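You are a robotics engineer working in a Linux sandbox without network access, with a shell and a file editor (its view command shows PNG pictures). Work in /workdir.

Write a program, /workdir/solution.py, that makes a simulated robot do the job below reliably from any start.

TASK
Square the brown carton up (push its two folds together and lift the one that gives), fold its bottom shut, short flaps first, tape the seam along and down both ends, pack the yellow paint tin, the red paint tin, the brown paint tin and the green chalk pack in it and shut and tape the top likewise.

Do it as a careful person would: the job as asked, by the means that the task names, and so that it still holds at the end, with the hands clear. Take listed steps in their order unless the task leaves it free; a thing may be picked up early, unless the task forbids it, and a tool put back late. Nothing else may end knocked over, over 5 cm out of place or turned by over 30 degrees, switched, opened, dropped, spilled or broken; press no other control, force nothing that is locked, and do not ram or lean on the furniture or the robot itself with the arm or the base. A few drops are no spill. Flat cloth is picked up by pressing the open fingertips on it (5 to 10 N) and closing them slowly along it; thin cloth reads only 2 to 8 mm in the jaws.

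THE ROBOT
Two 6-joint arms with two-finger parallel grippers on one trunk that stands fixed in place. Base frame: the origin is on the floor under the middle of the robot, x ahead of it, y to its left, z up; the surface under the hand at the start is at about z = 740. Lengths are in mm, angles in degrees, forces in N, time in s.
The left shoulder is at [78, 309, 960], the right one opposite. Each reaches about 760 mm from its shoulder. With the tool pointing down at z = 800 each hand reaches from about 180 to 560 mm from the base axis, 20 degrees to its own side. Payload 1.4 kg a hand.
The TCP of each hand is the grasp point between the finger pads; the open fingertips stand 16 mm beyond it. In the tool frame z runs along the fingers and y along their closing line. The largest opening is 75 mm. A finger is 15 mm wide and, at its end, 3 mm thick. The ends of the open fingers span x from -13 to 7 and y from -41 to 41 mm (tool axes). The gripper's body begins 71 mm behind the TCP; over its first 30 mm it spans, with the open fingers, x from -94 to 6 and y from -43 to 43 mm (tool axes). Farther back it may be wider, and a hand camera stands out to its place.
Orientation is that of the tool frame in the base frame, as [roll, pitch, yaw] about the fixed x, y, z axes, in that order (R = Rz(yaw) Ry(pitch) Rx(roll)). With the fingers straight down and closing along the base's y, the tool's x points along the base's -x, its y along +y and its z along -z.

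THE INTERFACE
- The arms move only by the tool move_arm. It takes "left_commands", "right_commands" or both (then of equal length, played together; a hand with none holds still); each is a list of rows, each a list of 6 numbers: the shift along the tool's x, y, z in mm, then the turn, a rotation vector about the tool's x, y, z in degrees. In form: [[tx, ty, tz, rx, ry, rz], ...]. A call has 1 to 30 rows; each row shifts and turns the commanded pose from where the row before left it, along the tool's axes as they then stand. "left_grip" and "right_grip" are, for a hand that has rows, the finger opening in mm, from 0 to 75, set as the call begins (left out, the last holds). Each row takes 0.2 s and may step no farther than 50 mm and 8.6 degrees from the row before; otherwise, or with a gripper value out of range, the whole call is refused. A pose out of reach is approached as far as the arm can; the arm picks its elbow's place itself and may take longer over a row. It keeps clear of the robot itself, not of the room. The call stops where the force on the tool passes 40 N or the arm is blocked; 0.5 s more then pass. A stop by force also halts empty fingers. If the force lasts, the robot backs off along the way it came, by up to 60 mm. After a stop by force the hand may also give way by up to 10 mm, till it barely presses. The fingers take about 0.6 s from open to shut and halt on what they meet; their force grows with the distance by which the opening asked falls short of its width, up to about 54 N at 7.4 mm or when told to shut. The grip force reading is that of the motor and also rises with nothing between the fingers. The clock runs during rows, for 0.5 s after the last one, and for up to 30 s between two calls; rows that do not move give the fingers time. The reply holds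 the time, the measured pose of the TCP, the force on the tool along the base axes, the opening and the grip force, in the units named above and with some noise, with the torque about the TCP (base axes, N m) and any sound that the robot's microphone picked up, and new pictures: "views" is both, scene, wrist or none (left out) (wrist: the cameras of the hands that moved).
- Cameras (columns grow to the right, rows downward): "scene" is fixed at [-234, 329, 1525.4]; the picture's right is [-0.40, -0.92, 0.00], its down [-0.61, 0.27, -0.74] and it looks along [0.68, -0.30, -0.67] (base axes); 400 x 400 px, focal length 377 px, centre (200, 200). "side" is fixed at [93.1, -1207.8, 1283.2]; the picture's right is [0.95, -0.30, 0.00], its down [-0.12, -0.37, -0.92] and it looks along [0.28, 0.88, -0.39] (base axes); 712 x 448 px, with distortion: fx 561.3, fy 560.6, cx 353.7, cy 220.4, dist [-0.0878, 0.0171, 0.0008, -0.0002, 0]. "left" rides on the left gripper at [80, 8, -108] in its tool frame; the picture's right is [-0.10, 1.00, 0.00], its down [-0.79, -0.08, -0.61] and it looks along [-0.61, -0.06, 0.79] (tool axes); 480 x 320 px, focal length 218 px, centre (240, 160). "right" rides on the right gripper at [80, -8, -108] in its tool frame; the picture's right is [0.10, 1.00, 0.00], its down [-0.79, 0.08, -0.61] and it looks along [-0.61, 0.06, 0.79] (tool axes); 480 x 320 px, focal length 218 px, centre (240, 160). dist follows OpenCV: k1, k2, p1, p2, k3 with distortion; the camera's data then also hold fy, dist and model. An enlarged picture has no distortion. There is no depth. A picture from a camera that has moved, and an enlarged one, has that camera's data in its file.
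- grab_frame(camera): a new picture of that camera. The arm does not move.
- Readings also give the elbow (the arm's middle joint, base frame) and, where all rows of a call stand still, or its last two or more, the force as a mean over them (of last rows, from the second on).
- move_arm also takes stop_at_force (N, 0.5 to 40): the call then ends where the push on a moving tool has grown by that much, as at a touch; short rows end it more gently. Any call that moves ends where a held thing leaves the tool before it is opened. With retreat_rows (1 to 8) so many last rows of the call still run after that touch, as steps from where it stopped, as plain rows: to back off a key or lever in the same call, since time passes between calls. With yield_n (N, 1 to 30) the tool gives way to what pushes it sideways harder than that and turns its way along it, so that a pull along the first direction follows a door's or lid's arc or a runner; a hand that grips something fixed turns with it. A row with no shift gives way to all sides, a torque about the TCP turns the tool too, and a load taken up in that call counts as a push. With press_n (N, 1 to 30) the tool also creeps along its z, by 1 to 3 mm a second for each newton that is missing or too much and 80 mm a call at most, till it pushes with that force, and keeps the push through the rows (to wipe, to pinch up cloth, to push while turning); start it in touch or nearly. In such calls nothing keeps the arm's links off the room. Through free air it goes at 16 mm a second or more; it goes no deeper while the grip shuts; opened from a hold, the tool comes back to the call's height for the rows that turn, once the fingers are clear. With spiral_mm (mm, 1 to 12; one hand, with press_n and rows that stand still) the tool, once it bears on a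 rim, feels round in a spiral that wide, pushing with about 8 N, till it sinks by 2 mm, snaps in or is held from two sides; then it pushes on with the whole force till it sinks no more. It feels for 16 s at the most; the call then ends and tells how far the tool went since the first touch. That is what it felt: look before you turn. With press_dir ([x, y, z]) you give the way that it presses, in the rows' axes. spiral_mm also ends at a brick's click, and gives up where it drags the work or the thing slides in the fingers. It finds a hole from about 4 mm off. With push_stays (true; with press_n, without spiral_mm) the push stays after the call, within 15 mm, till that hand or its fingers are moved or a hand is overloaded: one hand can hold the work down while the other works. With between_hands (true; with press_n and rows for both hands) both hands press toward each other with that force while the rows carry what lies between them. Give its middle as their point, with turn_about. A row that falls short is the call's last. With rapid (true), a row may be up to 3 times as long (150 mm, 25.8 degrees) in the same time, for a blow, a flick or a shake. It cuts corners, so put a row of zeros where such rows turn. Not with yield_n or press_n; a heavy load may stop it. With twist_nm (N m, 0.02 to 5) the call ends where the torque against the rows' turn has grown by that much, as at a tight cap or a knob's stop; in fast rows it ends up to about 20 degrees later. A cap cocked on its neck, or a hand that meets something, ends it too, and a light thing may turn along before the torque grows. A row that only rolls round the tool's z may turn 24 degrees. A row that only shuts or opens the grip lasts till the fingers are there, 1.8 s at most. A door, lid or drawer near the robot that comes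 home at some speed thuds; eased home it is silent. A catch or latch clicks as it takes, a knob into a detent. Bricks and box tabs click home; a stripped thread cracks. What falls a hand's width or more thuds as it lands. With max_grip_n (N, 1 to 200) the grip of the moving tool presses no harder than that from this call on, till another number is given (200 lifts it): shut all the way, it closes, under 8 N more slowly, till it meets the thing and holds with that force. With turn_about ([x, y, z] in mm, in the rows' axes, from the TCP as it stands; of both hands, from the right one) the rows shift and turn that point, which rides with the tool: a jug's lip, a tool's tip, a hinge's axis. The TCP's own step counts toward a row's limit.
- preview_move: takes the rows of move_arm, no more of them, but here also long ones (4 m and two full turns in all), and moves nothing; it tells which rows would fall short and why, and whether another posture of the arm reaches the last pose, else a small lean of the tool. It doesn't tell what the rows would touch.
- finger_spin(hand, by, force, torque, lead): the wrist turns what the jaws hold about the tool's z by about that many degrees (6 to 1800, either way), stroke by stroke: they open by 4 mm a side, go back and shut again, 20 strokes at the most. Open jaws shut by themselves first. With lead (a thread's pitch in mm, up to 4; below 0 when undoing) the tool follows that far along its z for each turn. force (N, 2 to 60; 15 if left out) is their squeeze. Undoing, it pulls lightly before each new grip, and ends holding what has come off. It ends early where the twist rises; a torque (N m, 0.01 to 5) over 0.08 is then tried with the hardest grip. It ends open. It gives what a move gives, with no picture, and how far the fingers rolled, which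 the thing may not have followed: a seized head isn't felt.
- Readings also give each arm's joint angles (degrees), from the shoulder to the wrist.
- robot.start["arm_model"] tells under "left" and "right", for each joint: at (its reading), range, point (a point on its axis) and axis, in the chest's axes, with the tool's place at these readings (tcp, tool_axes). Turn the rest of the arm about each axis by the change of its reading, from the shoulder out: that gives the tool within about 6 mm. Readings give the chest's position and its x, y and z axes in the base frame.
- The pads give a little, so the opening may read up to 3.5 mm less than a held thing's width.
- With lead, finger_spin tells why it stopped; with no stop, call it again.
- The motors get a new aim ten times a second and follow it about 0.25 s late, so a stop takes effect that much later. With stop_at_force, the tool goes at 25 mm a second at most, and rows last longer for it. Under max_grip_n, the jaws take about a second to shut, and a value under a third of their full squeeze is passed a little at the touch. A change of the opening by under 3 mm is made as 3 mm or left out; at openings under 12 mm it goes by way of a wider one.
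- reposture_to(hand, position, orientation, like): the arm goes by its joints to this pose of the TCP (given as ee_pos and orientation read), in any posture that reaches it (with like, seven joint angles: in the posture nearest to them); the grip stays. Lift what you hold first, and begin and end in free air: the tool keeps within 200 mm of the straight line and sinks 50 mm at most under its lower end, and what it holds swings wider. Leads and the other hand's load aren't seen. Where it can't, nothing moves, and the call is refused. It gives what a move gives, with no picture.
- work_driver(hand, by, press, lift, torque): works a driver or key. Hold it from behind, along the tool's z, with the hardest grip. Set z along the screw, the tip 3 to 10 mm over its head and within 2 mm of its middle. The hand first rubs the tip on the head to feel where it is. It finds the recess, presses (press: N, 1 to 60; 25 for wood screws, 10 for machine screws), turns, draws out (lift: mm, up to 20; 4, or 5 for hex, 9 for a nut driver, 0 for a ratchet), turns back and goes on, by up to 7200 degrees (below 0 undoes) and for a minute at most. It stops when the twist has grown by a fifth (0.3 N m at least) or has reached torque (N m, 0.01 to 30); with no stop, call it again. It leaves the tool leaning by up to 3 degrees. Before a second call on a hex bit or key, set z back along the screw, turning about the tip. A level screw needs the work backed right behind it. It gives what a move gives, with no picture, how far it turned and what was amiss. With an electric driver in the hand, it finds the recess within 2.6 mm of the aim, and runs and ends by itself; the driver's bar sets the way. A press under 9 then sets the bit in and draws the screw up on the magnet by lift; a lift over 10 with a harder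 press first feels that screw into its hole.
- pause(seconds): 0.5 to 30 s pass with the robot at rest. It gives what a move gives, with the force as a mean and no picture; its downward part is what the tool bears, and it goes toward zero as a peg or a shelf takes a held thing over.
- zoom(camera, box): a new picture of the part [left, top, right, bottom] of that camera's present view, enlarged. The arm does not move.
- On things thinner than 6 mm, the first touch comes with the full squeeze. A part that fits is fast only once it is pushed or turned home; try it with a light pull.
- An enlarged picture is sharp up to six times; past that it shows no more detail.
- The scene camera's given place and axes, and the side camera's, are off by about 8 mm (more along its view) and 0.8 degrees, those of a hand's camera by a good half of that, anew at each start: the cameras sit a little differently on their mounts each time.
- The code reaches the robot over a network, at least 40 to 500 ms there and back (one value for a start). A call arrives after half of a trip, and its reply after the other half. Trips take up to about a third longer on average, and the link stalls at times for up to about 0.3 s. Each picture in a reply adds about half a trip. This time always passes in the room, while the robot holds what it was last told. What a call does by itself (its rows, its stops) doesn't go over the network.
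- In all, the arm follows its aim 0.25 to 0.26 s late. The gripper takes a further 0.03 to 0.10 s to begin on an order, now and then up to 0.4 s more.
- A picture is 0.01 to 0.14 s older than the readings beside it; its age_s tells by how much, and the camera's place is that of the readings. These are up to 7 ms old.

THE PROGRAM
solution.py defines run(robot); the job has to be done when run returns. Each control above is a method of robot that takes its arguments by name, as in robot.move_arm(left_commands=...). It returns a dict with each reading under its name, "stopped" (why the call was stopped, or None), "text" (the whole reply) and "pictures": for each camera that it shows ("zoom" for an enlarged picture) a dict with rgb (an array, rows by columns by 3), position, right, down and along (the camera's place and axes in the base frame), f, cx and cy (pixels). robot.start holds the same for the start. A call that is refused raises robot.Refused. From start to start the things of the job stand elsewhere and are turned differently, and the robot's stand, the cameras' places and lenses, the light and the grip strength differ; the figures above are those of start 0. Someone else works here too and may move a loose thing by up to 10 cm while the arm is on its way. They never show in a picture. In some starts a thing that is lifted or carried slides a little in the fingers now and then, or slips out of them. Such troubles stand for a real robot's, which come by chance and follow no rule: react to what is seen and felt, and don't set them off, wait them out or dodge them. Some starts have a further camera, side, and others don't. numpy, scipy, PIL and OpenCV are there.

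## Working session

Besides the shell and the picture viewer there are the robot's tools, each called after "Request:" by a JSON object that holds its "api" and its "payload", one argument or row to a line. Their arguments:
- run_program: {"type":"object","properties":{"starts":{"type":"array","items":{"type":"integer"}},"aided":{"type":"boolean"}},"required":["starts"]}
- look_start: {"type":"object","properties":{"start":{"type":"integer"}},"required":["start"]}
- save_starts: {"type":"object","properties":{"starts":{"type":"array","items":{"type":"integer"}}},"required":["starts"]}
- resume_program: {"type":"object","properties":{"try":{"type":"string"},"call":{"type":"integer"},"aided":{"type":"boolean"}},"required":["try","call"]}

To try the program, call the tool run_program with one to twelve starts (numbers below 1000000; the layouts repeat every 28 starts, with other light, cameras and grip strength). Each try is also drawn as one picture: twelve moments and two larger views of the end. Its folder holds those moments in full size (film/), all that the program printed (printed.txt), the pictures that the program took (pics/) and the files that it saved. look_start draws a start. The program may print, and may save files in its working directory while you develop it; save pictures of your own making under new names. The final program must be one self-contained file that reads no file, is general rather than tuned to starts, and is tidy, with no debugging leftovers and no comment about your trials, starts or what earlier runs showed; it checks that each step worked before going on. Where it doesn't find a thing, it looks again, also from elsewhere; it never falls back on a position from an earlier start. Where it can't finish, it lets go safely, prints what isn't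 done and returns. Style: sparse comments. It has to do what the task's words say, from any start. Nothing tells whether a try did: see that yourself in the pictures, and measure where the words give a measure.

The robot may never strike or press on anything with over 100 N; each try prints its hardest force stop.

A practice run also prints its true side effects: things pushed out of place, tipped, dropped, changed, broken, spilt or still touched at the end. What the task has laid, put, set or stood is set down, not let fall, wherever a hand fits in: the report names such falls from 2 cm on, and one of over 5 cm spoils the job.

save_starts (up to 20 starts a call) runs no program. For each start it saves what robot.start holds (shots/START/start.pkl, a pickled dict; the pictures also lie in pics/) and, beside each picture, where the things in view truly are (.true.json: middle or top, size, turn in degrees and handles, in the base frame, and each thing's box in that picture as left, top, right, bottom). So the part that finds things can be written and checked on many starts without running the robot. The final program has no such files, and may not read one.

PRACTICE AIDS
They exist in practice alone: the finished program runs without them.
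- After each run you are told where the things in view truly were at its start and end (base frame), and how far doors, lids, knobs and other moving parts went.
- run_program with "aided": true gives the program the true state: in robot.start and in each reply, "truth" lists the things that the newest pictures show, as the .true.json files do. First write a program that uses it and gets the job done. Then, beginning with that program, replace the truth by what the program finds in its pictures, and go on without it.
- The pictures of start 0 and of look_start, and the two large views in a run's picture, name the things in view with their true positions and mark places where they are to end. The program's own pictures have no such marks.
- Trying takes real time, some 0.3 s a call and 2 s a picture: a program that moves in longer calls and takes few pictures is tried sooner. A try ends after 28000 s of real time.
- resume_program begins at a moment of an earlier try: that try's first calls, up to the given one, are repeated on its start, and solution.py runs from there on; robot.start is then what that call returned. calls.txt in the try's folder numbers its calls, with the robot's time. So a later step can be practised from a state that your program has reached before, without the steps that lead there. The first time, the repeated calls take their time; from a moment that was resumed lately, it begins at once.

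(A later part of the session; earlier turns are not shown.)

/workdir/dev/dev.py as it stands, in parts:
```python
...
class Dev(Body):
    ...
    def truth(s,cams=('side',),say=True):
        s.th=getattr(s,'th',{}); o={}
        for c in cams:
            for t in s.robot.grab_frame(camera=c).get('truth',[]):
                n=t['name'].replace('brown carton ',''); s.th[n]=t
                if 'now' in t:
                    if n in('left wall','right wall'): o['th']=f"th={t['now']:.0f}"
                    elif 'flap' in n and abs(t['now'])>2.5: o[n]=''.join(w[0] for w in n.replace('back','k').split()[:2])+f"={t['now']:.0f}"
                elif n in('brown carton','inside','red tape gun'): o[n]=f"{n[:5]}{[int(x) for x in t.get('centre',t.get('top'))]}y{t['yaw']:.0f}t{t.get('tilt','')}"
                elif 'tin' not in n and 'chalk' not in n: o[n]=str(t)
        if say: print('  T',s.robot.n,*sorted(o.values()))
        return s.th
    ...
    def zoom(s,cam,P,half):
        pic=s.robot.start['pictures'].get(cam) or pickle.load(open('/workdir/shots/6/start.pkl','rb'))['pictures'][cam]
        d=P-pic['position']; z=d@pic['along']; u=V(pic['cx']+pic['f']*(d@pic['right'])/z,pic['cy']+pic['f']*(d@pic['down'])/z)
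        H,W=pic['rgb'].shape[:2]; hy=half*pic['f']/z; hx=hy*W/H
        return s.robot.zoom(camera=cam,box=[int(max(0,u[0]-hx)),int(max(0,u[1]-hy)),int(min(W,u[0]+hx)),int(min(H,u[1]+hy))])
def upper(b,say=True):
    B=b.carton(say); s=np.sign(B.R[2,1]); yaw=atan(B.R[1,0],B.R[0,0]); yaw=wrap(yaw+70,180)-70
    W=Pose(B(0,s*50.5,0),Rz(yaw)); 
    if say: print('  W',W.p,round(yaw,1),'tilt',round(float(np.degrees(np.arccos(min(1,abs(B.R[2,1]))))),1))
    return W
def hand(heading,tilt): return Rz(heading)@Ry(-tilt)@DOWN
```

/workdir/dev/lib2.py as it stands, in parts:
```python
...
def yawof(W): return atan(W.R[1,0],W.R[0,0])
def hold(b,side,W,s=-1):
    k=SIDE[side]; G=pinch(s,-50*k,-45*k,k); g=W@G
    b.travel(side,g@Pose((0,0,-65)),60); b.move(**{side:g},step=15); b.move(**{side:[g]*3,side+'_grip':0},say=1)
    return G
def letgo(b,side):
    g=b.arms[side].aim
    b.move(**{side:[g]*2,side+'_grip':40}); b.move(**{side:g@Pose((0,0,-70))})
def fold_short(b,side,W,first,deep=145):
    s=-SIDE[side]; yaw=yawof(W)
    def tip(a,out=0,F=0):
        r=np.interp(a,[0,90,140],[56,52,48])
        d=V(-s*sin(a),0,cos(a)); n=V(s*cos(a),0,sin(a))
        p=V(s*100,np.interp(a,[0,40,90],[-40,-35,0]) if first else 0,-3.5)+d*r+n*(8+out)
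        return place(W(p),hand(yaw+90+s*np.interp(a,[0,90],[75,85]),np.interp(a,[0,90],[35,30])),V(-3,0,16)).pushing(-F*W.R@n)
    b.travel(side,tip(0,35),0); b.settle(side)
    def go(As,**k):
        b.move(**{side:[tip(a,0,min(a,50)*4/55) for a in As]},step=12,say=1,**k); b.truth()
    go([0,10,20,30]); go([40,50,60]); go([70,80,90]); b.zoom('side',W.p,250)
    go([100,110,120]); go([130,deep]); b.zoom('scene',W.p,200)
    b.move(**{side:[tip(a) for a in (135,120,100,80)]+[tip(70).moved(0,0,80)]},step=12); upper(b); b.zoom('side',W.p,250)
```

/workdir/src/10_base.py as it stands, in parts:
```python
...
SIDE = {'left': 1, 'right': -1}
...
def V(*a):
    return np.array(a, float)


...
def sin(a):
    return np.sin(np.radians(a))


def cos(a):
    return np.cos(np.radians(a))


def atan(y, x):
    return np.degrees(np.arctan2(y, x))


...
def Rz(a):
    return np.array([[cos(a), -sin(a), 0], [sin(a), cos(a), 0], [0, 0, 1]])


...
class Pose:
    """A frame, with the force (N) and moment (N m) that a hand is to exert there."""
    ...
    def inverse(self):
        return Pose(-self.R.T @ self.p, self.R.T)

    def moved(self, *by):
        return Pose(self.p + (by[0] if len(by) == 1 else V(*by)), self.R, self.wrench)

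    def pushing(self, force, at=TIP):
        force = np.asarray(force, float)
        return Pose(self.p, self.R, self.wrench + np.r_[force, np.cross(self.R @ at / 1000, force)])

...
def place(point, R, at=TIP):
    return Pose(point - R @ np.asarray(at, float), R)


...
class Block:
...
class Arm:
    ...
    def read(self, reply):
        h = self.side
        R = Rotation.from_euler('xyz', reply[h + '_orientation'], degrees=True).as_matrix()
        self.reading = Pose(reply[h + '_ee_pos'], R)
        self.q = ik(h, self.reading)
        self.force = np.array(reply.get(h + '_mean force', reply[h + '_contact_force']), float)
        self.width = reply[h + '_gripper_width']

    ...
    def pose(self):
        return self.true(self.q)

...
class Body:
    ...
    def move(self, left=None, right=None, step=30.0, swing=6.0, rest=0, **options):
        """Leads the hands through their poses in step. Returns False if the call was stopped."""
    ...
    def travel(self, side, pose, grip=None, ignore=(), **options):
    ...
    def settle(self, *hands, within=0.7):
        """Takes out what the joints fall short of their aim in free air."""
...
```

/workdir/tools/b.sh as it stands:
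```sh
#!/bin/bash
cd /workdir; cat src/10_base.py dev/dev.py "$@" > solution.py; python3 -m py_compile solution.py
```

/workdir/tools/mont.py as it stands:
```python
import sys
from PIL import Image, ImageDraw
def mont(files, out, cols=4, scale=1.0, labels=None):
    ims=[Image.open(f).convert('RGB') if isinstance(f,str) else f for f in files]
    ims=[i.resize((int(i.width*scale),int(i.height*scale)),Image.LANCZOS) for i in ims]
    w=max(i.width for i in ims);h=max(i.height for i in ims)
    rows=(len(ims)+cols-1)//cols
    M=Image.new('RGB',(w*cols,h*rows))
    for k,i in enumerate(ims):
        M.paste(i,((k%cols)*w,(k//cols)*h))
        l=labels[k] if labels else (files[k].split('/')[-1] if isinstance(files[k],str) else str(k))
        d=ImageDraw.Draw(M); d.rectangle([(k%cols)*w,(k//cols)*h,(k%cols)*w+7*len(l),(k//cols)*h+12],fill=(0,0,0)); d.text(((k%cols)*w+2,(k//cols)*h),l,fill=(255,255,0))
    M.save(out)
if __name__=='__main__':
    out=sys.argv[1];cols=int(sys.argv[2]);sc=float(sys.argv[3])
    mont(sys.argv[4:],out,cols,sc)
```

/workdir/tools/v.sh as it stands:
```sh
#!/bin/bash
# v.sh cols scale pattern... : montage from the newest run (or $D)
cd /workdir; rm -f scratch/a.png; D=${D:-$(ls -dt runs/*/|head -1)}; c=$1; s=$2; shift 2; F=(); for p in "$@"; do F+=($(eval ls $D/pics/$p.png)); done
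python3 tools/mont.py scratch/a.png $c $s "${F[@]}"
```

Request:
{"api": "resume_program", "payload": {
  "try": "036_start6",
  "call": 61,
  "aided": true
}}

```text
start 6: the program ran to its end; ended at 117 s after 72 calls; force stops 0; side effects: none; picture: runs/039_start6/film.png
truly, at the start (base frame, mm): brown carton middle [420.0, -60.0, 742.0], turned -90.0 degrees; yellow paint tin middle [457.0, 199.0, 759.0], turned 2.0 degrees; brown carton inside top [375.0, -60.0, 813.0], turned -90.0 degrees; red paint tin middle [604.0, 130.0, 759.0], turned -175.0 degrees; brown paint tin middle [474.0, 302.0, 759.0], turned -159.0 degrees; green chalk pack middle [342.0, 296.0, 753.0], turned -70.0 degrees; brown carton left bottom flap middle [338.0, -30.0, 748.0], turned to 0.0 degrees (shut 90.0, open 0.0); brown carton front bottom flap middle [334.0, -60.0, 742.0], turned to 0.0 degrees (shut 90.0, open 0.0); brown carton left wall middle [420.0, -30.0, 748.0], turned to 2.0 degrees (shut 90.0, open 0.0); brown carton back bottom flap middle [334.0, -200.0, 751.0], turned to 0.0 degrees (shut 90.0, open 0.0); brown carton right bottom flap middle [338.0, -230.0, 744.0], turned to -0.0 degrees (shut 90.0, open 0.0); brown carton back wall middle [420.0, -200.0, 751.0], turned to 178.0 degrees (shut 90.0, open 0.0); brown carton left top flap middle [502.0, -30.0, 748.0], turned to 0.0 degrees (shut 90.0, open 0.0); brown carton front top flap middle [506.0, -60.0, 742.0], turned to 0.0 degrees (shut 90.0, open 0.0); brown carton right wall middle [420.0, -230.0, 744.0], turned to 2.0 degrees (shut 90.0, open 0.0); brown carton back top flap middle [506.0, -200.0, 751.0], turned to 0.0 degrees (shut 90.0, open 0.0)
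truly, at the end (base frame, mm): brown carton middle [352.0, 17.0, 861.0], turned -88.0 degrees; red paint tin middle [604.0, 130.0, 759.0], turned -175.0 degrees; green chalk pack middle [342.0, 296.0, 753.0], turned -70.0 degrees; brown carton left bottom flap middle [416.0, 92.0, 944.0], turned to 1.4 degrees (shut 90.0, open 0.0); brown carton right bottom flap middle [424.0, -105.0, 944.0], turned to 8.4 degrees (shut 90.0, open 0.0); brown carton front bottom flap middle [352.0, 17.0, 948.0], turned to -0.5 degrees (shut 90.0, open 0.0); brown carton back bottom flap middle [490.0, -34.0, 948.0], turned to -6.2 degrees (shut 90.0, open 0.0); brown carton left wall middle [416.0, 93.0, 861.0], turned to 66.5 degrees (shut 90.0, open 0.0); brown carton right wall middle [423.0, -110.0, 861.0], turned to 66.5 degrees (shut 90.0, open 0.0); brown carton back wall middle [486.0, -34.0, 861.0], turned to 113.5 degrees (shut 90.0, open 0.0); brown carton left top flap middle [416.0, 93.0, 779.0], turned to -0.0 degrees (shut 90.0, open 0.0); brown carton right top flap middle [422.0, -110.0, 779.0], turned to -0.0 degrees (shut 90.0, open 0.0); brown carton front top flap middle [352.0, 17.0, 775.0], turned to -0.4 degrees (shut 90.0, open 0.0); brown carton back top flap middle [487.0, -34.0, 775.0], turned to -0.6 degrees (shut 90.0, open 0.0)
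truly, parts that move: brown carton left bottom flap turns from 90 (shut) to 0 (open) degrees: 0 at the start, 0 to 6.7 on the way, 1.4 at the end; brown carton front bottom flap turns from 90 (shut) to 0 (open) degrees: 0 at the start, -1.5 to 1 on the way, -0.5 at the end; brown carton left wall turns from 90 (shut) to 0 (open) degrees: 2 at the start, 2 to 97.2 on the way, 66.5 at the end; brown carton back bottom flap turns from 90 (shut) to 0 (open) degrees: 0 at the start, -6.2 to 0 on the way, -6.2 at the end; brown carton right bottom flap turns from 90 (shut) to 0 (open) degrees: -0 at the start, -0 to 25 on the way, 8.4 at the end; brown carton back wall turns from 90 (shut) to 0 (open) degrees: 178 at the start, 82.8 to 178 on the way, 113.5 at the end; brown carton left top flap turns from 90 (shut) to 0 (open) degrees: 0 at the start, 0 to 0 on the way, -0 at the end; brown carton front top flap turns from 90 (shut) to 0 (open) degrees: 0 at the start, -1.9 to 1.2 on the way, -0.4 at the end
t90 insid[433, 17, 907]y-88t kb=-4 rb=25 th=97 {'name': 'carton leaflet', 'centre': [789.0, -150.0, 873.0], 'size': [420.0, 193.0, 265.0], 'yaw': -90.0, 'tilt': 0, 'foot_top_z': [740.0, 1005.0]}
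  T 95 brown[358, 14, 863]y-89t90 insid[430, 15, 908]y-89t kb=-4 rb=10 th=93 {'name': 'carton leaflet', 'centre': [789.0, -150.0, 873.0], 'size': [420.0, 193.0, 265.0], 'yaw': -90.0, 'tilt': 0, 'foot_top_z': [740.0, 1005.0]}
  W [429.6  19.5 913.5] -88.6 tilt 1.1
  T 100 brown[357, 16, 861]y-88t90 insid[429, 19, 906]y-88t kb=-4 rb=10 th=92 {'name': 'carton leaflet', 'centre': [789.0, -150.0, 873.0], 'size': [420.0, 193.0, 265.0], 'yaw': -90.0, 'tilt': 0, 'foot_top_z': [740.0, 1005.0]}
  W [429.5  21.  911.5] -88.0 tilt 0.0
  104 r p [357.3 -31.4 966.3] err [-2.2  0.   0.8] rot [0.2 0.1 0.2] F [ 0.7 -0.7  2.2] w 2.5
  T 106 brown[350, 17, 861]y-88t90 insid[422, 19, 906]y-88t kb=-5 rb=10 th=87
  W [421.6  15.2 912. ] -88.3 tilt 0.5
  113 l p [416.7 103.3 972.9] err [ 0.  -2.5  1.3] rot [-0.4 -0.2 -0.3] F [-4.5  2.9 -2.1] w 0.0
  T 114 brown[350, 17, 861]y-88t90 insid[422, 19, 906]y-88t kb=-5 lb=5 rb=10 th=61
  115 l p [423.1  95.  964.1] err [ 5.1 11.1  9.9] rot [ 1.2 -1.4  1.4] F [-5.6  7.8  2.9] w 0.0
  T 116 brown[351, 17, 861]y-88t90 insid[423, 19, 906]y-88t kb=-5 lb=7 rb=10 th=58
  117 l p [428.6  84.7 936.3] err [ 9.6 10.9  7.5] rot [ 2.1 -2.8  1.4] F [2.4 3.6 7.8] w 0.0
  T 118 brown[352, 17, 861]y-88t90 insid[423, 19, 906]y-88t kb=-5 lb=5 rb=10 th=44 {'name': 'carton leaflet', 'centre': [789.0, -150.0, 873.0], 'size': [420.0, 193.0, 265.0], 'yaw': -90.0, 'tilt': 0, 'foot_top_z': [740.0, 1005.0]}
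  120 l p [429.4  91.3 905.3] err [10.5 12.5  2.3] rot [ 2.  -1.8  2.1] F [3.3 0.5 4.7] w 0.0
  T 121 brown[351, 17, 861]y-88t90 insid[423, 19, 906]y-88t kb=-6 lb=4 rb=9 th=37 {'name': 'carton leaflet', 'centre': [789.0, -150.0, 873.0], 'size': [420.0, 193.0, 265.0], 'yaw': -90.0, 'tilt': 0, 'foot_top_z': [740.0, 1005.0]}
  122 l p [422.6 107.4 883.1] err [ 4.2 15.7 -3. ] rot [ 2.3 -0.1  2.5] F [1.9 0.  4. ] w 0.0
  T 123 brown[350, 17, 861]y-88t90 insid[422, 19, 906]y-88t kb=-6 lb=3 rb=9 th=35 {'name': 'carton leaflet', 'centre': [789.0, -150.0, 873.0], 'size': [420.0, 193.0, 265.0], 'yaw': -90.0, 'tilt': 0, 'foot_top_z': [740.0, 1005.0]}
  T 127 brown[351, 17, 861]y-88t90 insid[422, 19, 907]y-88t kb=-6 rb=8 th=66
  W [417.6  -8.5 912.5] -88.3 tilt 0.4
  T 132 brown[352, 17, 861]y-88t90 insid[424, 19, 906]y-88t kb=-6 rb=8 th=66
  W [419.5  -8.5 911.5] -88.0 tilt 0.0
```

```bash
cd /workdir; tools/v.sh 4 0.7 '*zoom'; head -22 $(ls -dt runs/*/|head -1)/printed.txt
```

```text
  T 63 brown[355, -120, 861]y-65t90 kb=-4 red t[454, -456, 769]y10t0 th=77
  W [ 425.  -104.5  911.5] -65.1 tilt 0.0
  67 l p [336.7 -91.1 966.3] err [-2.2 -1.7  0.8] rot [-0.2 -0.2 -0.2] F [-2.8  4.2 -0. ] w 2.5
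  T 69 brown[350, -123, 861]y-65t89 insid[414, -93, 907]y-65t kb=-4 red t[454, -456, 769]y10t0 th=77
  W [ 419.8 -108.8  912.5] -65.3 tilt 0.8
  T 74 brown[352, 4, 863]y-90t90 insid[424, 4, 907]y-90t kb=-4 red t[454, -456, 769]y10t0 th=75
  W [422.3 -14.3 913. ] -90.6 tilt 0.4
  81 r p [ 379.9 -102.3  967.3] err [-6.6 -1.7 -3.8] rot [-0.6  1.6  0.1] F [-4.9 -5.  -2.1] w 0.0
  T 82 brown[357, 11, 863]y-89t90 insid[429, 11, 907]y-89t kb=-4 rb=11 red t[454, -456, 769]y10t0 th=75
  83 r p [ 388.2 -100.6  940.9] err [-14.2 -21.9 -12.8] rot [-5.3  4.  -1.8] F [-6.8 -8.6 -0.9] w 0.0
  T 84 brown[360, 14, 863]y-88t90 insid[431, 15, 907]y-88t kb=-4 rb=16 red t[454, -456, 769]y10t0 th=76
  85 r p [408.  -96.9 920.5] err [-16.1 -28.4  -7.9] rot [-6.8  3.3 -1.5] F [-2.6 -5.3  4.2] w 0.0
  T 86 brown[361, 14, 863]y-88t90 insid[432, 16, 907]y-88t kb=-4 rb=21 red t[454, -456, 769]y10t0 th=94
  88 r p [415.  -96.2 912.6] err [ -9.1 -22.6  10.1] rot [-3.5  2.7 -2.2] F [-0.9 -2.4 14.9] w 0.0
  T 89 brown[362, 15, 863]y-88t90 insid[434, 17, 907]y-88t kb=-4 rb=20 th=97 {'name': 'carton leaflet', 'centre': [789.0, -150.0, 873.0], 'size': [420.0, 193.0, 265.0], 'yaw': -90.0, 'tilt': 0, 'foot_top_z': [740.0, 1005.0]}
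  90 r p [ 419.8 -102.2  891.7] err [ -4.3 -15.8   6.1] rot [-1.9  1.3 -2.1] F [-1.3 -0.9  6.9] w 0.0
  T 91 brown[361, 15, 863]y-88t90 insid[433, 17, 907]y-88t kb=-4 rb=25 th=97 {'name': 'carton leaflet', 'centre': [789.0, -150.0, 873.0], 'size': [420.0, 193.0, 265.0], 'yaw': -90.0, 'tilt': 0, 'foot_top_z': [740.0, 1005.0]}
  T 95 brown[358, 14, 863]y-89t90 insid[430, 15, 908]y-89t kb=-4 rb=10 th=93 {'name': 'carton leaflet', 'centre': [789.0, -150.0, 873.0], 'size': [420.0, 193.0, 265.0], 'yaw': -90.0, 'tilt': 0, 'foot_top_z': [740.0, 1005.0]}
  W [429.6  19.5 913.5] -88.6 tilt 1.1
  T 100 brown[357, 16, 861]y-88t90 insid[429, 19, 906]y-88t kb=-4 rb=10 th=92 {'name': 'carton leaflet', 'centre': [789.0, -150.0, 873.0], 'size': [420.0, 193.0, 265.0], 'yaw': -90.0, 'tilt': 0, 'foot_top_z': [740.0, 1005.0]}
  W [429.5  21.  911.5] -88.0 tilt 0.0
  104 r p [357.3 -31.4 966.3] err [-2.2  0.   0.8] rot [0.2 0.1 0.2] F [ 0.7 -0.7  2.2] w 2.5
```

View /workdir/scratch/a.png

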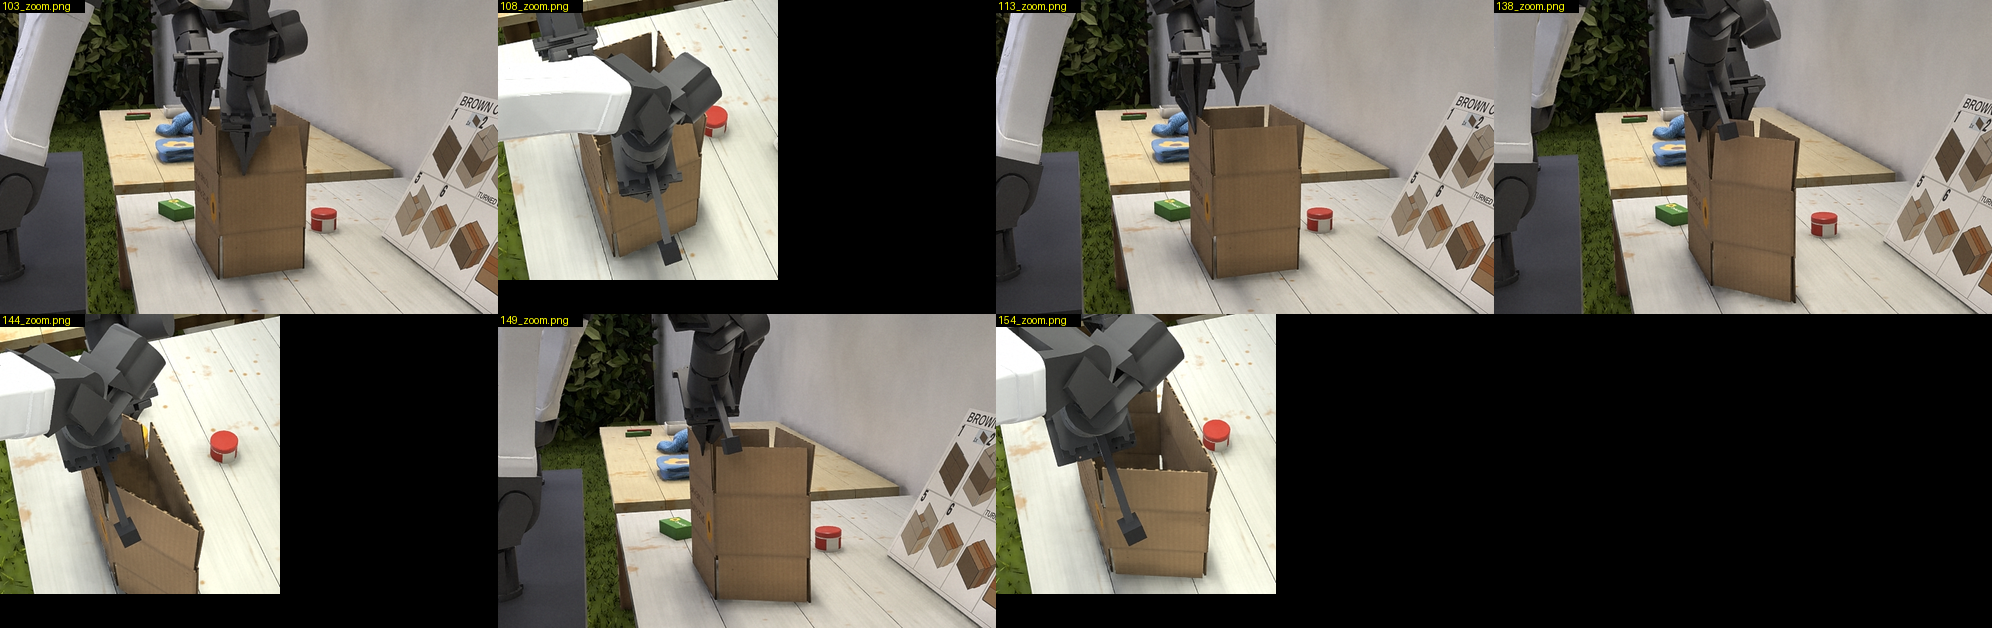

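```bash
cd /workdir; python3 - <<'EOF'
s=open('dev/dev.py').read()
s=s.replace("elif 'tin' not in n and 'chalk' not in n:","elif 'tin' not in n and 'chalk' not in n and 'leaflet' not in n:").replace("elif n in('brown carton','inside','red tape gun')","elif n in('inside','red tape gun'): pass\n                elif n in('brown carton',)")
open('dev/dev.py','w').write(s)
s=open('dev/lib2.py').read()
s=s[:s.index('def fold_short')]
s+='''
def fold_short(b,side,G,first,deep=145):
    s=-SIDE[side]; other='left' if side=='right' else 'right'; arm,holder=b.arms[side],b.arms[other]
    held=holder.aim; W0=held@G.inverse(); yaw=yawof(W0); W0=Pose((*W0.p[:2],911.5),Rz(yaw)); PT=V(-3,0,16)
    def box(): return W0.moved(*(holder.pose.p-held.p)[:2],0)
    nrm=lambda a: W0.R@V(s*cos(a),0,sin(a))
    def tip(a,out=0,F=0):
        r=np.interp(a,[0,90,140],[58,54,50])
        p=V(s*100,np.interp(a,[0,40,90],[-35,-30,0]) if first else 0,-3.5)+V(-s*sin(a),0,cos(a))*r
        return place(box()(p)+nrm(a)*(6+out),hand(yaw+90+s*np.interp(a,[0,90],[75,85]),np.interp(a,[0,90],[35,30])),PT).pushing(-F*nrm(a))
    b.travel(side,tip(0,35),0); b.settle(side)
    a=0; F=0
    for i in range(24):
        g=min(a+12,deep)
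        b.move(**{side:tip(g,0,F),other:held.pushing(F*nrm(g)*V(1,1,0),V(0,0,0))},step=12)
        p=box().inverse()(arm.pose(PT)-6*nrm(g))-V(s*100,0,-3.5); a=max(0,atan(-s*p[0],p[2]))
        lag=(arm.pose(PT)-arm.aim(PT))@nrm(g); print('   g %.0f a %.0f r %.0f F %.1f lag %.1f'%(g,a,np.hypot(p[0],p[2]),F,lag),box().p-W0.p,end=''); b.truth()
        F=np.clip(F+0.2*lag,0,14)
        if i%4==3: b.zoom('side',W0.p,250)
        if a>deep-5: break
    b.zoom('scene',W0.p,200)
    b.move(**{side:[tip(a) for a in (120,100,80)]+[tip(70).moved(0,0,80)],other:held},step=12); upper(b); b.zoom('side',W0.p,250)
'''
open('dev/lib2.py','w').write(s)
EOF
cat > dev/g3.py <<'EOF'
def run(robot):
    b=Dev(robot,('039_start6',72))
    W=upper(b); b.blocks['box']=Block(W.moved(0,0,-50),108,80,122)
    G=b.left.aim.inverse()@Pose(V(*b.th['brown carton']['centre'])+V(70,0,50),Rz(-90)); G=G.inverse()
    fold_short(b,'right',G,True)
EOF
tools/b.sh dev/lib2.py dev/g3.py; sed -n 68,78p runs/039_start6/calls.txt | cut -c1-100
```

```text
68 63.9 s grab_frame
69 64.0 s grab_frame
70 66.8 s move_arm
71 67.6 s move_arm
72 68.4 s move_arm
73 68.5 s grab_frame
74 68.6 s grab_frame
75 71.2 s move_arm
76 72.0 s move_arm
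77 72.8 s move_arm
78 73.6 s move_arm
```

Request:
{"api": "resume_program", "payload": {
  "try": "039_start6",
  "call": 72,
  "aided": true
}}

```text
start 6: the program ran to its end; ended at 104 s after 67 calls; force stops 0; side effects: carton front bottom is still touched; picture: runs/040_start6/film.png
truly, at the start (base frame, mm): brown carton middle [420.0, -60.0, 742.0], turned -90.0 degrees; yellow paint tin middle [457.0, 199.0, 759.0], turned 2.0 degrees; brown carton inside top [375.0, -60.0, 813.0], turned -90.0 degrees; red paint tin middle [604.0, 130.0, 759.0], turned -175.0 degrees; brown paint tin middle [474.0, 302.0, 759.0], turned -159.0 degrees; green chalk pack middle [342.0, 296.0, 753.0], turned -70.0 degrees; brown carton left bottom flap middle [338.0, -30.0, 748.0], turned to 0.0 degrees (shut 90.0, open 0.0); brown carton front bottom flap middle [334.0, -60.0, 742.0], turned to 0.0 degrees (shut 90.0, open 0.0); brown carton left wall middle [420.0, -30.0, 748.0], turned to 2.0 degrees (shut 90.0, open 0.0); brown carton back bottom flap middle [334.0, -200.0, 751.0], turned to 0.0 degrees (shut 90.0, open 0.0); brown carton right bottom flap middle [338.0, -230.0, 744.0], turned to -0.0 degrees (shut 90.0, open 0.0); brown carton back wall middle [420.0, -200.0, 751.0], turned to 178.0 degrees (shut 90.0, open 0.0); brown carton left top flap middle [502.0, -30.0, 748.0], turned to 0.0 degrees (shut 90.0, open 0.0); brown carton front top flap middle [506.0, -60.0, 742.0], turned to 0.0 degrees (shut 90.0, open 0.0); brown carton right wall middle [420.0, -230.0, 744.0], turned to 2.0 degrees (shut 90.0, open 0.0); brown carton back top flap middle [506.0, -200.0, 751.0], turned to 0.0 degrees (shut 90.0, open 0.0)
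truly, at the end (base frame, mm): brown carton middle [362.0, 13.0, 863.0], turned -88.0 degrees; brown carton inside top [434.0, 14.0, 908.0], turned -88.0 degrees; red paint tin middle [604.0, 130.0, 759.0], turned -175.0 degrees; green chalk pack middle [342.0, 296.0, 753.0], turned -70.0 degrees; brown carton front bottom flap middle [362.0, 12.0, 949.0], turned to -1.1 degrees (shut 90.0, open 0.0); brown carton right bottom flap middle [438.0, -64.0, 930.0], turned to 52.7 degrees (shut 90.0, open 0.0); brown carton left bottom flap middle [432.0, 111.0, 947.0], turned to 0.0 degrees (shut 90.0, open 0.0); brown carton back bottom flap middle [511.0, 7.0, 949.0], turned to -7.9 degrees (shut 90.0, open 0.0); brown carton left wall middle [432.0, 113.0, 865.0], turned to 86.5 degrees (shut 90.0, open 0.0); brown carton right wall middle [437.0, -91.0, 861.0], turned to 86.5 degrees (shut 90.0, open 0.0); brown carton back wall middle [506.0, 9.0, 863.0], turned to 93.5 degrees (shut 90.0, open 0.0); brown carton front top flap middle [362.0, 14.0, 777.0], turned to -0.2 degrees (shut 90.0, open 0.0); brown carton left top flap middle [432.0, 114.0, 782.0], turned to 0.0 degrees (shut 90.0, open 0.0); brown carton right top flap middle [437.0, -90.0, 779.0], turned to -0.0 degrees (shut 90.0, open 0.0); brown carton back top flap middle [505.0, 10.0, 777.0], turned to 1.1 degrees (shut 90.0, open 0.0); carton leaflet middle [789.0, -150.0, 873.0], turned -90.0 degrees
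truly, parts that move: brown carton left bottom flap turns from 90 (shut) to 0 (open) degrees: 0 at the start, 0 to 0 on the way, 0 at the end; brown carton front bottom flap turns from 90 (shut) to 0 (open) degrees: 0 at the start, -2.4 to 1 on the way, -1.1 at the end; brown carton left wall turns from 90 (shut) to 0 (open) degrees: 2 at the start, 2 to 87.2 on the way, 86.5 at the end; brown carton back bottom flap turns from 90 (shut) to 0 (open) degrees: 0 at the start, -13 to 0 on the way, -7.9 at the end; brown carton right bottom flap turns from 90 (shut) to 0 (open) degrees: -0 at the start, -0 to 91 on the way, 52.7 at the end; brown carton back wall turns from 90 (shut) to 0 (open) degrees: 178 at the start, 92.8 to 178 on the way, 93.5 at the end; brown carton left top flap turns from 90 (shut) to 0 (open) degrees: 0 at the start, 0 to 0 on the way, 0 at the end; brown carton front top flap turns from 90 (shut) to 0 (open) degrees: 0 at the start, -2.9 to 1.2 on the way, -0.2 at the end
5
   g 15 a 9 r 53 F 1.2 lag 4.7 [3.3 4.1 0. ]  T 84 brown[357, 10, 863]y-89t90 kb=-4 rb=13 th=76
   g 21 a 15 r 50 F 2.1 lag 4.9 [3.2 4.6 0. ]  T 86 brown[358, 12, 863]y-89t90 kb=-4 rb=16 th=80
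   g 27 a 24 r 50 F 3.1 lag 2.6 [3.2 4.5 0. ]  T 88 brown[358, 12, 863]y-89t90 kb=-4 rb=23 th=80
   g 36 a 36 r 50 F 3.6 lag 0.0 [3.2 4.6 0. ]  T 91 brown[358, 12, 863]y-89t90 kb=-4 rb=34 th=80
   g 48 a 49 r 49 F 3.6 lag -1.2 [3.4 5.  0. ]  T 93 brown[358, 12, 863]y-89t90 kb=-7 rb=44 th=80
   g 61 a 60 r 49 F 3.4 lag 0.2 [5.2 5.3 0. ]  T 95 brown[360, 12, 863]y-89t90 kb=-10 rb=54 th=80
   g 72 a 68 r 48 F 3.4 lag 3.5 [6.9 6.3 0. ]  T 97 brown[362, 13, 863]y-89t90 kb=-13 rb=60 th=80
   g 80 a 71 r 48 F 4.1 lag 6.9 [8.9 7.6 0. ]  T 100 brown[365, 15, 863]y-89t90 kb=-13 rb=63 th=81
   g 83 a 79 r 48 F 5.5 lag 3.7 [10.   7.7  0. ]  T 102 brown[366, 15, 863]y-89t90 kb=-11 rb=70 th=84
   g 91 a 89 r 47 F 6.2 lag 1.3 [11.8  7.9  0. ]  T 104 brown[369, 15, 863]y-88t90 ft=-3 kb=-9 rb=82 th=87
   g 101 a 98 r 47 F 6.5 lag 2.5 [11.8  8.1  0. ]  T 106 brown[368, 15, 863]y-88t90 ft=-3 kb=-8 rb=91 th=87
   g 110 a 98 r 45 F 7.0 lag 9.6 [11.9  8.2  0. ]  T 109 brown[368, 15, 863]y-88t90 ft=-3 kb=-8 rb=90 th=87
   g 110 a 99 r 44 F 8.9 lag 8.9 [11.9  8.8  0. ]  T 111 brown[368, 15, 863]y-88t90 ft=-3 kb=-8 rb=90 th=87
   g 111 a 99 r 44 F 10.7 lag 8.5 [11.8  8.7  0. ]  T 113 brown[368, 15, 863]y-88t90 ft=-3 kb=-8 rb=90 th=87
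   g 111 a 102 r 42 F 12.4 lag 7.2 [13. 10.  0.]  T 115 brown[368, 15, 863]y-88t90 ft=-3 kb=-8 rb=90 th=87
   g 114 a 104 r 41 F 13.9 lag 7.6 [13.2 10.3  0. ]  T 118 brown[368, 15, 863]y-88t90 ft=-3 kb=-8 rb=90 th=87
   g 116 a 102 r 41 F 14.0 lag 9.6 [13.2 10.3  0. ]  T 120 brown[368, 15, 863]y-88t90 ft=-3 kb=-8 rb=90 th=87
   g 114 a 101 r 41 F 14.0 lag 9.0 [13.1 10.1  0. ]  T 122 brown[368, 15, 863]y-88t90 ft=-3 kb=-8 rb=90 th=87
   g 113 a 101 r 41 F 14.0 lag 8.6 [13.1 10.1  0. ]  T 124 brown[368, 15, 863]y-88t90 ft=-3 kb=-8 rb=90 th=87
   g 113 a 101 r 41 F 14.0 lag 8.5 [13.1 10.1  0. ]  T 127 brown[368, 14, 863]y-88t90 ft=-3 kb=-8 rb=90 th=87
   g 113 a 101 r 41 F 14.0 lag 8.6 [13.1 10.1  0. ]  T 129 brown[368, 14, 863]y-88t90 ft=-3 kb=-8 rb=90 th=87
   g 113 a 101 r 41 F 14.0 lag 8.5 [13.1 10.   0. ]  T 131 brown[368, 14, 863]y-88t90 ft=-3 kb=-8 rb=90 th=87
   g 113 a 101 r 41 F 14.0 lag 8.6 [13. 10.  0.]  T 133 brown[368, 14, 863]y-88t90 ft=-3 kb=-8 rb=90 th=87
  T 138 brown[362, 13, 863]y-88t90 kb=-8 rb=53 th=86
  W [434.5  10.  913.5] -88.6 tilt 1.1
```

```bash
cd /workdir; tools/v.sh 4 0.7 '*zoom'
```

```text
(no output)
```

View /workdir/scratch/a.png

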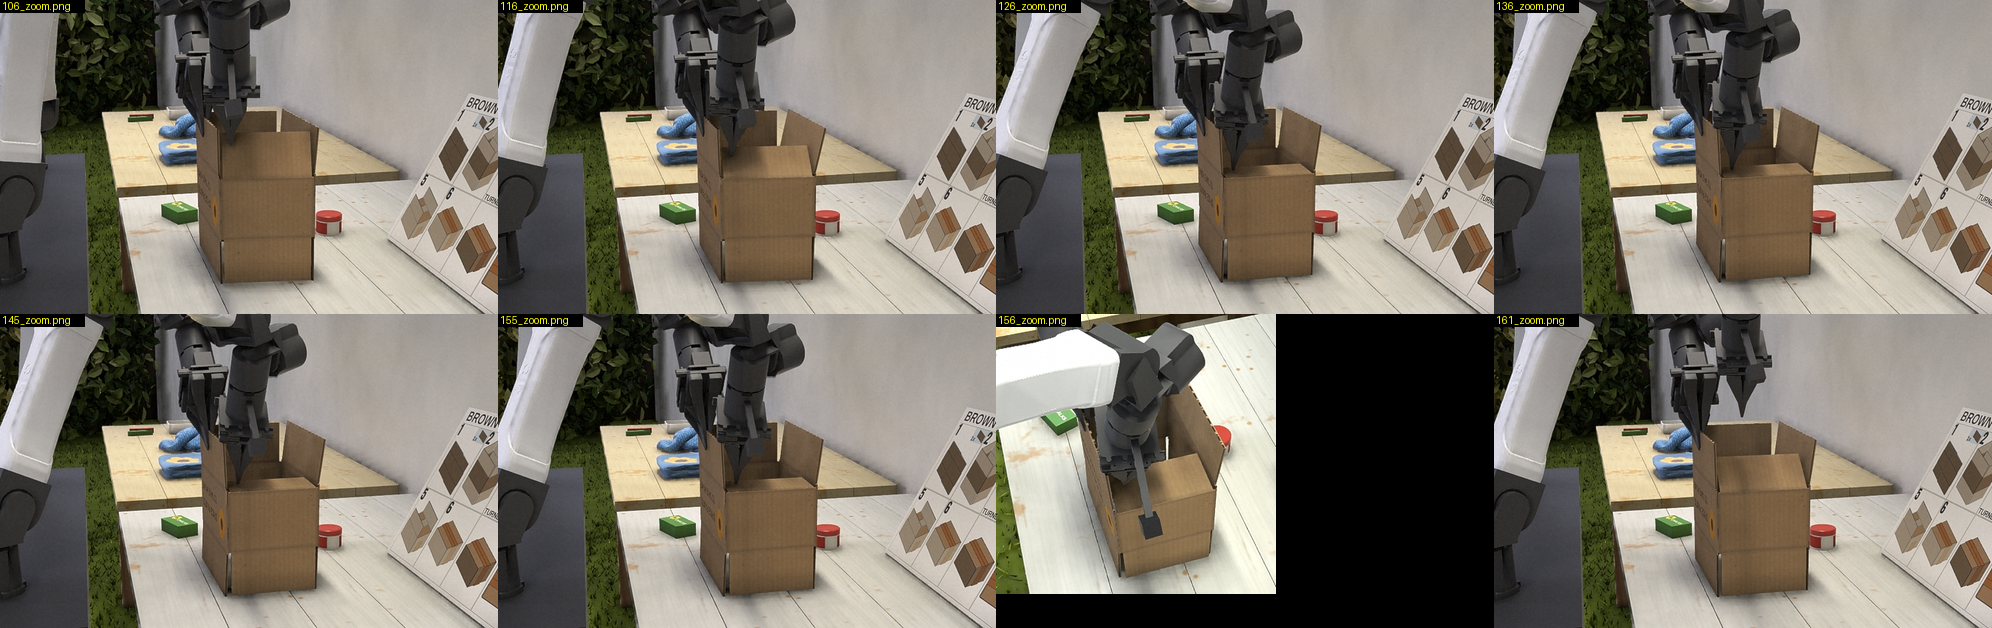

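```bash
cd /workdir; python3 - <<'EOF'
s=open('dev/lib2.py').read()
s=s.replace("def fold_short(b,side,G,first,deep=145):","def fold_short(b,side,G,e,a0=0,deep=145):").replace("np.interp(a,[0,40,90],[-35,-30,0]) if first else 0","e-70").replace("tip(0,35),0)","tip(a0,35),0)").replace("a=0; F=0","a=a0; F=0; hist=[]").replace("if a>deep-5: break","hist.append(a)\n        if a>deep-5 or (F>12 and a-hist[-3]<3): break").replace("        if i%4==3: b.zoom('side',W0.p,250)\n","").replace("b.zoom('scene',W0.p,200)","b.zoom('scene',W0.p,200); b.zoom('side',W0.p,250)")
s+='''
def held_at(b,side):
    W=upper(b); c=V(*b.th['brown carton']['centre']); W=Pose((*(c+W.R[:,1]*71.7)[:2],911.5),W.R); b.blocks['box']=Block(W.moved(0,0,-50),108,80,122)
    return W.inverse()@b.arms[side].pose
'''
open('dev/lib2.py','w').write(s)
EOF
cat > dev/g3.py <<'EOF'
def run(robot):
    b=Dev(robot,('040_start6',139))
    G=held_at(b,'left'); b.left.aim=b.left.pose
    fold_short(b,'right',G,72,50)
EOF
tools/b.sh dev/lib2.py dev/g3.py; tail -2 runs/040_start6/calls.txt | cut -c1-100
```

```text
138 103.4 s grab_frame
139 103.5 s zoom
```

Request:
{"api": "resume_program", "payload": {
  "try": "040_start6",
  "call": 139,
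  "aided": true
}}

```text
start 6: the program ran to its end; ended at 122 s after 34 calls; force stops 0; side effects: carton front bottom is still touched; picture: runs/041_start6/film.png
truly, at the start (base frame, mm): brown carton middle [420.0, -60.0, 742.0], turned -90.0 degrees; yellow paint tin middle [457.0, 199.0, 759.0], turned 2.0 degrees; brown carton inside top [375.0, -60.0, 813.0], turned -90.0 degrees; red paint tin middle [604.0, 130.0, 759.0], turned -175.0 degrees; brown paint tin middle [474.0, 302.0, 759.0], turned -159.0 degrees; green chalk pack middle [342.0, 296.0, 753.0], turned -70.0 degrees; brown carton left bottom flap middle [338.0, -30.0, 748.0], turned to 0.0 degrees (shut 90.0, open 0.0); brown carton front bottom flap middle [334.0, -60.0, 742.0], turned to 0.0 degrees (shut 90.0, open 0.0); brown carton left wall middle [420.0, -30.0, 748.0], turned to 2.0 degrees (shut 90.0, open 0.0); brown carton back bottom flap middle [334.0, -200.0, 751.0], turned to 0.0 degrees (shut 90.0, open 0.0); brown carton right bottom flap middle [338.0, -230.0, 744.0], turned to -0.0 degrees (shut 90.0, open 0.0); brown carton back wall middle [420.0, -200.0, 751.0], turned to 178.0 degrees (shut 90.0, open 0.0); brown carton left top flap middle [502.0, -30.0, 748.0], turned to 0.0 degrees (shut 90.0, open 0.0); brown carton front top flap middle [506.0, -60.0, 742.0], turned to 0.0 degrees (shut 90.0, open 0.0); brown carton right wall middle [420.0, -230.0, 744.0], turned to 2.0 degrees (shut 90.0, open 0.0); brown carton back top flap middle [506.0, -200.0, 751.0], turned to 0.0 degrees (shut 90.0, open 0.0)
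truly, at the end (base frame, mm): brown carton middle [361.0, 15.0, 863.0], turned -89.0 degrees; brown carton inside top [433.0, 15.0, 908.0], turned -89.0 degrees; red paint tin middle [604.0, 130.0, 759.0], turned -175.0 degrees; green chalk pack middle [342.0, 296.0, 753.0], turned -70.0 degrees; brown carton front bottom flap middle [360.0, 13.0, 950.0], turned to -1.1 degrees (shut 90.0, open 0.0); brown carton left bottom flap middle [431.0, 113.0, 947.0], turned to 0.0 degrees (shut 90.0, open 0.0); brown carton right bottom flap middle [435.0, -57.0, 920.0], turned to 72.0 degrees (shut 90.0, open 0.0); brown carton back bottom flap middle [510.0, 9.0, 949.0], turned to -7.8 degrees (shut 90.0, open 0.0); brown carton left wall middle [431.0, 114.0, 865.0], turned to 87.1 degrees (shut 90.0, open 0.0); brown carton right wall middle [434.0, -90.0, 862.0], turned to 87.1 degrees (shut 90.0, open 0.0); brown carton back wall middle [504.0, 10.0, 863.0], turned to 92.9 degrees (shut 90.0, open 0.0); brown carton front top flap middle [361.0, 16.0, 777.0], turned to -0.1 degrees (shut 90.0, open 0.0); brown carton left top flap middle [431.0, 115.0, 782.0], turned to 0.0 degrees (shut 90.0, open 0.0); brown carton right top flap middle [434.0, -88.0, 779.0], turned to -0.0 degrees (shut 90.0, open 0.0); brown carton back top flap middle [504.0, 11.0, 777.0], turned to 0.3 degrees (shut 90.0, open 0.0); carton leaflet middle [789.0, -150.0, 873.0], turned -90.0 degrees
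truly, parts that move: brown carton left bottom flap turns from 90 (shut) to 0 (open) degrees: 0 at the start, 0 to 0 on the way, 0 at the end; brown carton front bottom flap turns from 90 (shut) to 0 (open) degrees: 0 at the start, -2.4 to 0 on the way, -1.1 at the end; brown carton left wall turns from 90 (shut) to 0 (open) degrees: 2 at the start, 2 to 87.2 on the way, 87.1 at the end; brown carton back bottom flap turns from 90 (shut) to 0 (open) degrees: 0 at the start, -13 to 0 on the way, -7.8 at the end; brown carton right bottom flap turns from 90 (shut) to 0 (open) degrees: -0 at the start, -0 to 131 on the way, 72 at the end; brown carton back wall turns from 90 (shut) to 0 (open) degrees: 178 at the start, 92.8 to 178 on the way, 92.9 at the end; brown carton left top flap turns from 90 (shut) to 0 (open) degrees: 0 at the start, 0 to 0 on the way, 0 at the end; brown carton front top flap turns from 90 (shut) to 0 (open) degrees: 0 at the start, -2.9 to 0.7 on the way, -0.1 at the end
  T 141 brown[362, 13, 863]y-88t90 kb=-8 rb=53 th=86
  W [434.5  10.  913.5] -88.6 tilt 1.1
   g 62 a 61 r 56 F 0.0 lag 0.5 [0.8 1.7 0. ]  T 149 brown[361, 13, 863]y-89t90 kb=-8 rb=58 th=86
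   g 73 a 72 r 56 F 0.1 lag 0.6 [0.7 1.8 0. ]  T 151 brown[361, 13, 863]y-89t90 kb=-8 rb=69 th=86
   g 84 a 81 r 56 F 0.2 lag 2.4 [0.8 2.  0. ]  T 153 brown[361, 13, 863]y-89t90 kb=-8 rb=78 th=86
   g 93 a 86 r 56 F 0.7 lag 7.3 [1.  2.1 0. ]  T 155 brown[362, 14, 863]y-89t90 kb=-8 rb=82 th=87
   g 98 a 96 r 56 F 2.2 lag 1.9 [1.7 2.5 0. ]  T 157 brown[362, 14, 863]y-89t90 kb=-8 rb=92 th=87
   g 108 a 109 r 54 F 2.6 lag -1.2 [1.8 3.  0. ]  T 159 brown[362, 14, 863]y-89t90 kb=-8 rb=104 th=87
   g 121 a 124 r 52 F 2.3 lag -1.9 [1.7 3.4 0. ]  T 161 brown[362, 15, 863]y-89t90 kb=-8 rb=117 th=87
   g 136 a 133 r 51 F 1.9 lag 2.2 [1.5 3.4 0. ]  T 163 brown[362, 15, 863]y-89t90 kb=-8 rb=126 th=87
   g 145 a 140 r 50 F 2.4 lag 4.8 [1.3 3.7 0. ]  T 165 brown[361, 15, 863]y-89t90 kb=-8 rb=131 th=86
   g 145 a 141 r 50 F 3.4 lag 3.7 [1.5 3.9 0. ]  T 167 brown[361, 15, 863]y-89t90 kb=-8 rb=131 th=86
  T 172 brown[361, 15, 863]y-89t90 kb=-8 rb=72 th=87
  W [432.5  11.3 914. ] -89.2 tilt 0.8
```

```bash
cd /workdir; tools/v.sh 4 0.7 '*zoom'
```

```text
(no output)
```

View /workdir/scratch/a.png

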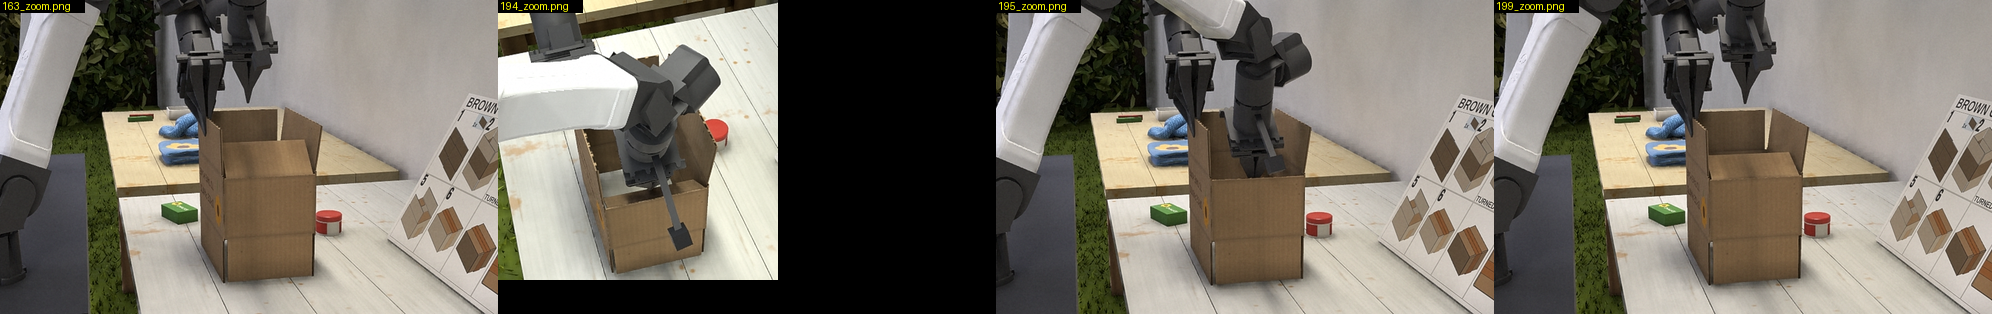

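```bash
cd /workdir; cat >> dev/lib2.py <<'EOF'
def fold_long(b,W,deep=88):
    yaw=yawof(W); PT=V(-3,0,16); S={'left':1,'right':-1}
    nrm=lambda s,a: W.R@V(0,s*cos(a),sin(a))
    def tip(h,a,out=0,F=0):
        s=S[h]; r=np.interp(a,[0,90],[56,46])
        p=V(-s*np.interp(a,[30,80],[0,15]),s*70,0)+V(0,-s*sin(a),cos(a))*r
        return place(W(p)+nrm(s,a)*(8+out),hand(yaw+90-s*80,np.interp(a,[0,60],[45,55])),PT).pushing(-F*nrm(s,a))
    for h in S: b.travel(h,tip(h,0,30),0)
    b.settle(*S)
    a=0; F=0; hist=[]
    for i in range(20):
        g=min(a+12,deep)
        b.move(**{h:tip(h,g,0,F) for h in S},step=12); A=[]; L=[]
        for h,s in S.items():
            arm=b.arms[h]; p=W.inverse()(arm.pose(PT)-8*nrm(s,g))-V(0,s*70,0); A.append(max(0,atan(-s*p[1],p[2]))); L.append((arm.pose(PT)-arm.aim(PT))@nrm(s,g))
        a=np.mean(A); print('   g %.0f F %.1f'%(g,F),V(*A),V(*L),end=''); b.truth()
        F=np.clip(F+0.2*np.mean(L),0,14); hist.append(a)
        if i%3==2: b.zoom('side',W.p,250)
        if a>deep-4 or (F>12 and a-hist[-3]<3): break
    b.zoom('scene',W.p,200); b.zoom('side',W.p,250)
    b.move(**{h:[tip(h,a) for a in (70,50)]+[tip(h,30).moved(0,0,60)] for h in S},step=12); upper(b); b.zoom('side',W.p,250)
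EOF
cat > dev/g3.py <<'EOF'
def run(robot):
    b=Dev(robot,('041_start6',173))
    letgo(b,'left'); W=upper(b); b.blocks['box']=Block(W.moved(0,0,-50),108,80,122)
    b.travel('left',Pose((330,250,1000),hand(-40,30)))
    hold(b,'right',W); G=held_at(b,'right')
    fold_short(b,'left',G,70,0,160)
    letgo(b,'right'); W=upper(b); b.blocks['box']=Block(W.moved(0,0,-50),108,80,122)
    fold_long(b,W)
EOF
tools/b.sh dev/lib2.py dev/g3.py
```

```text
(no output)
```

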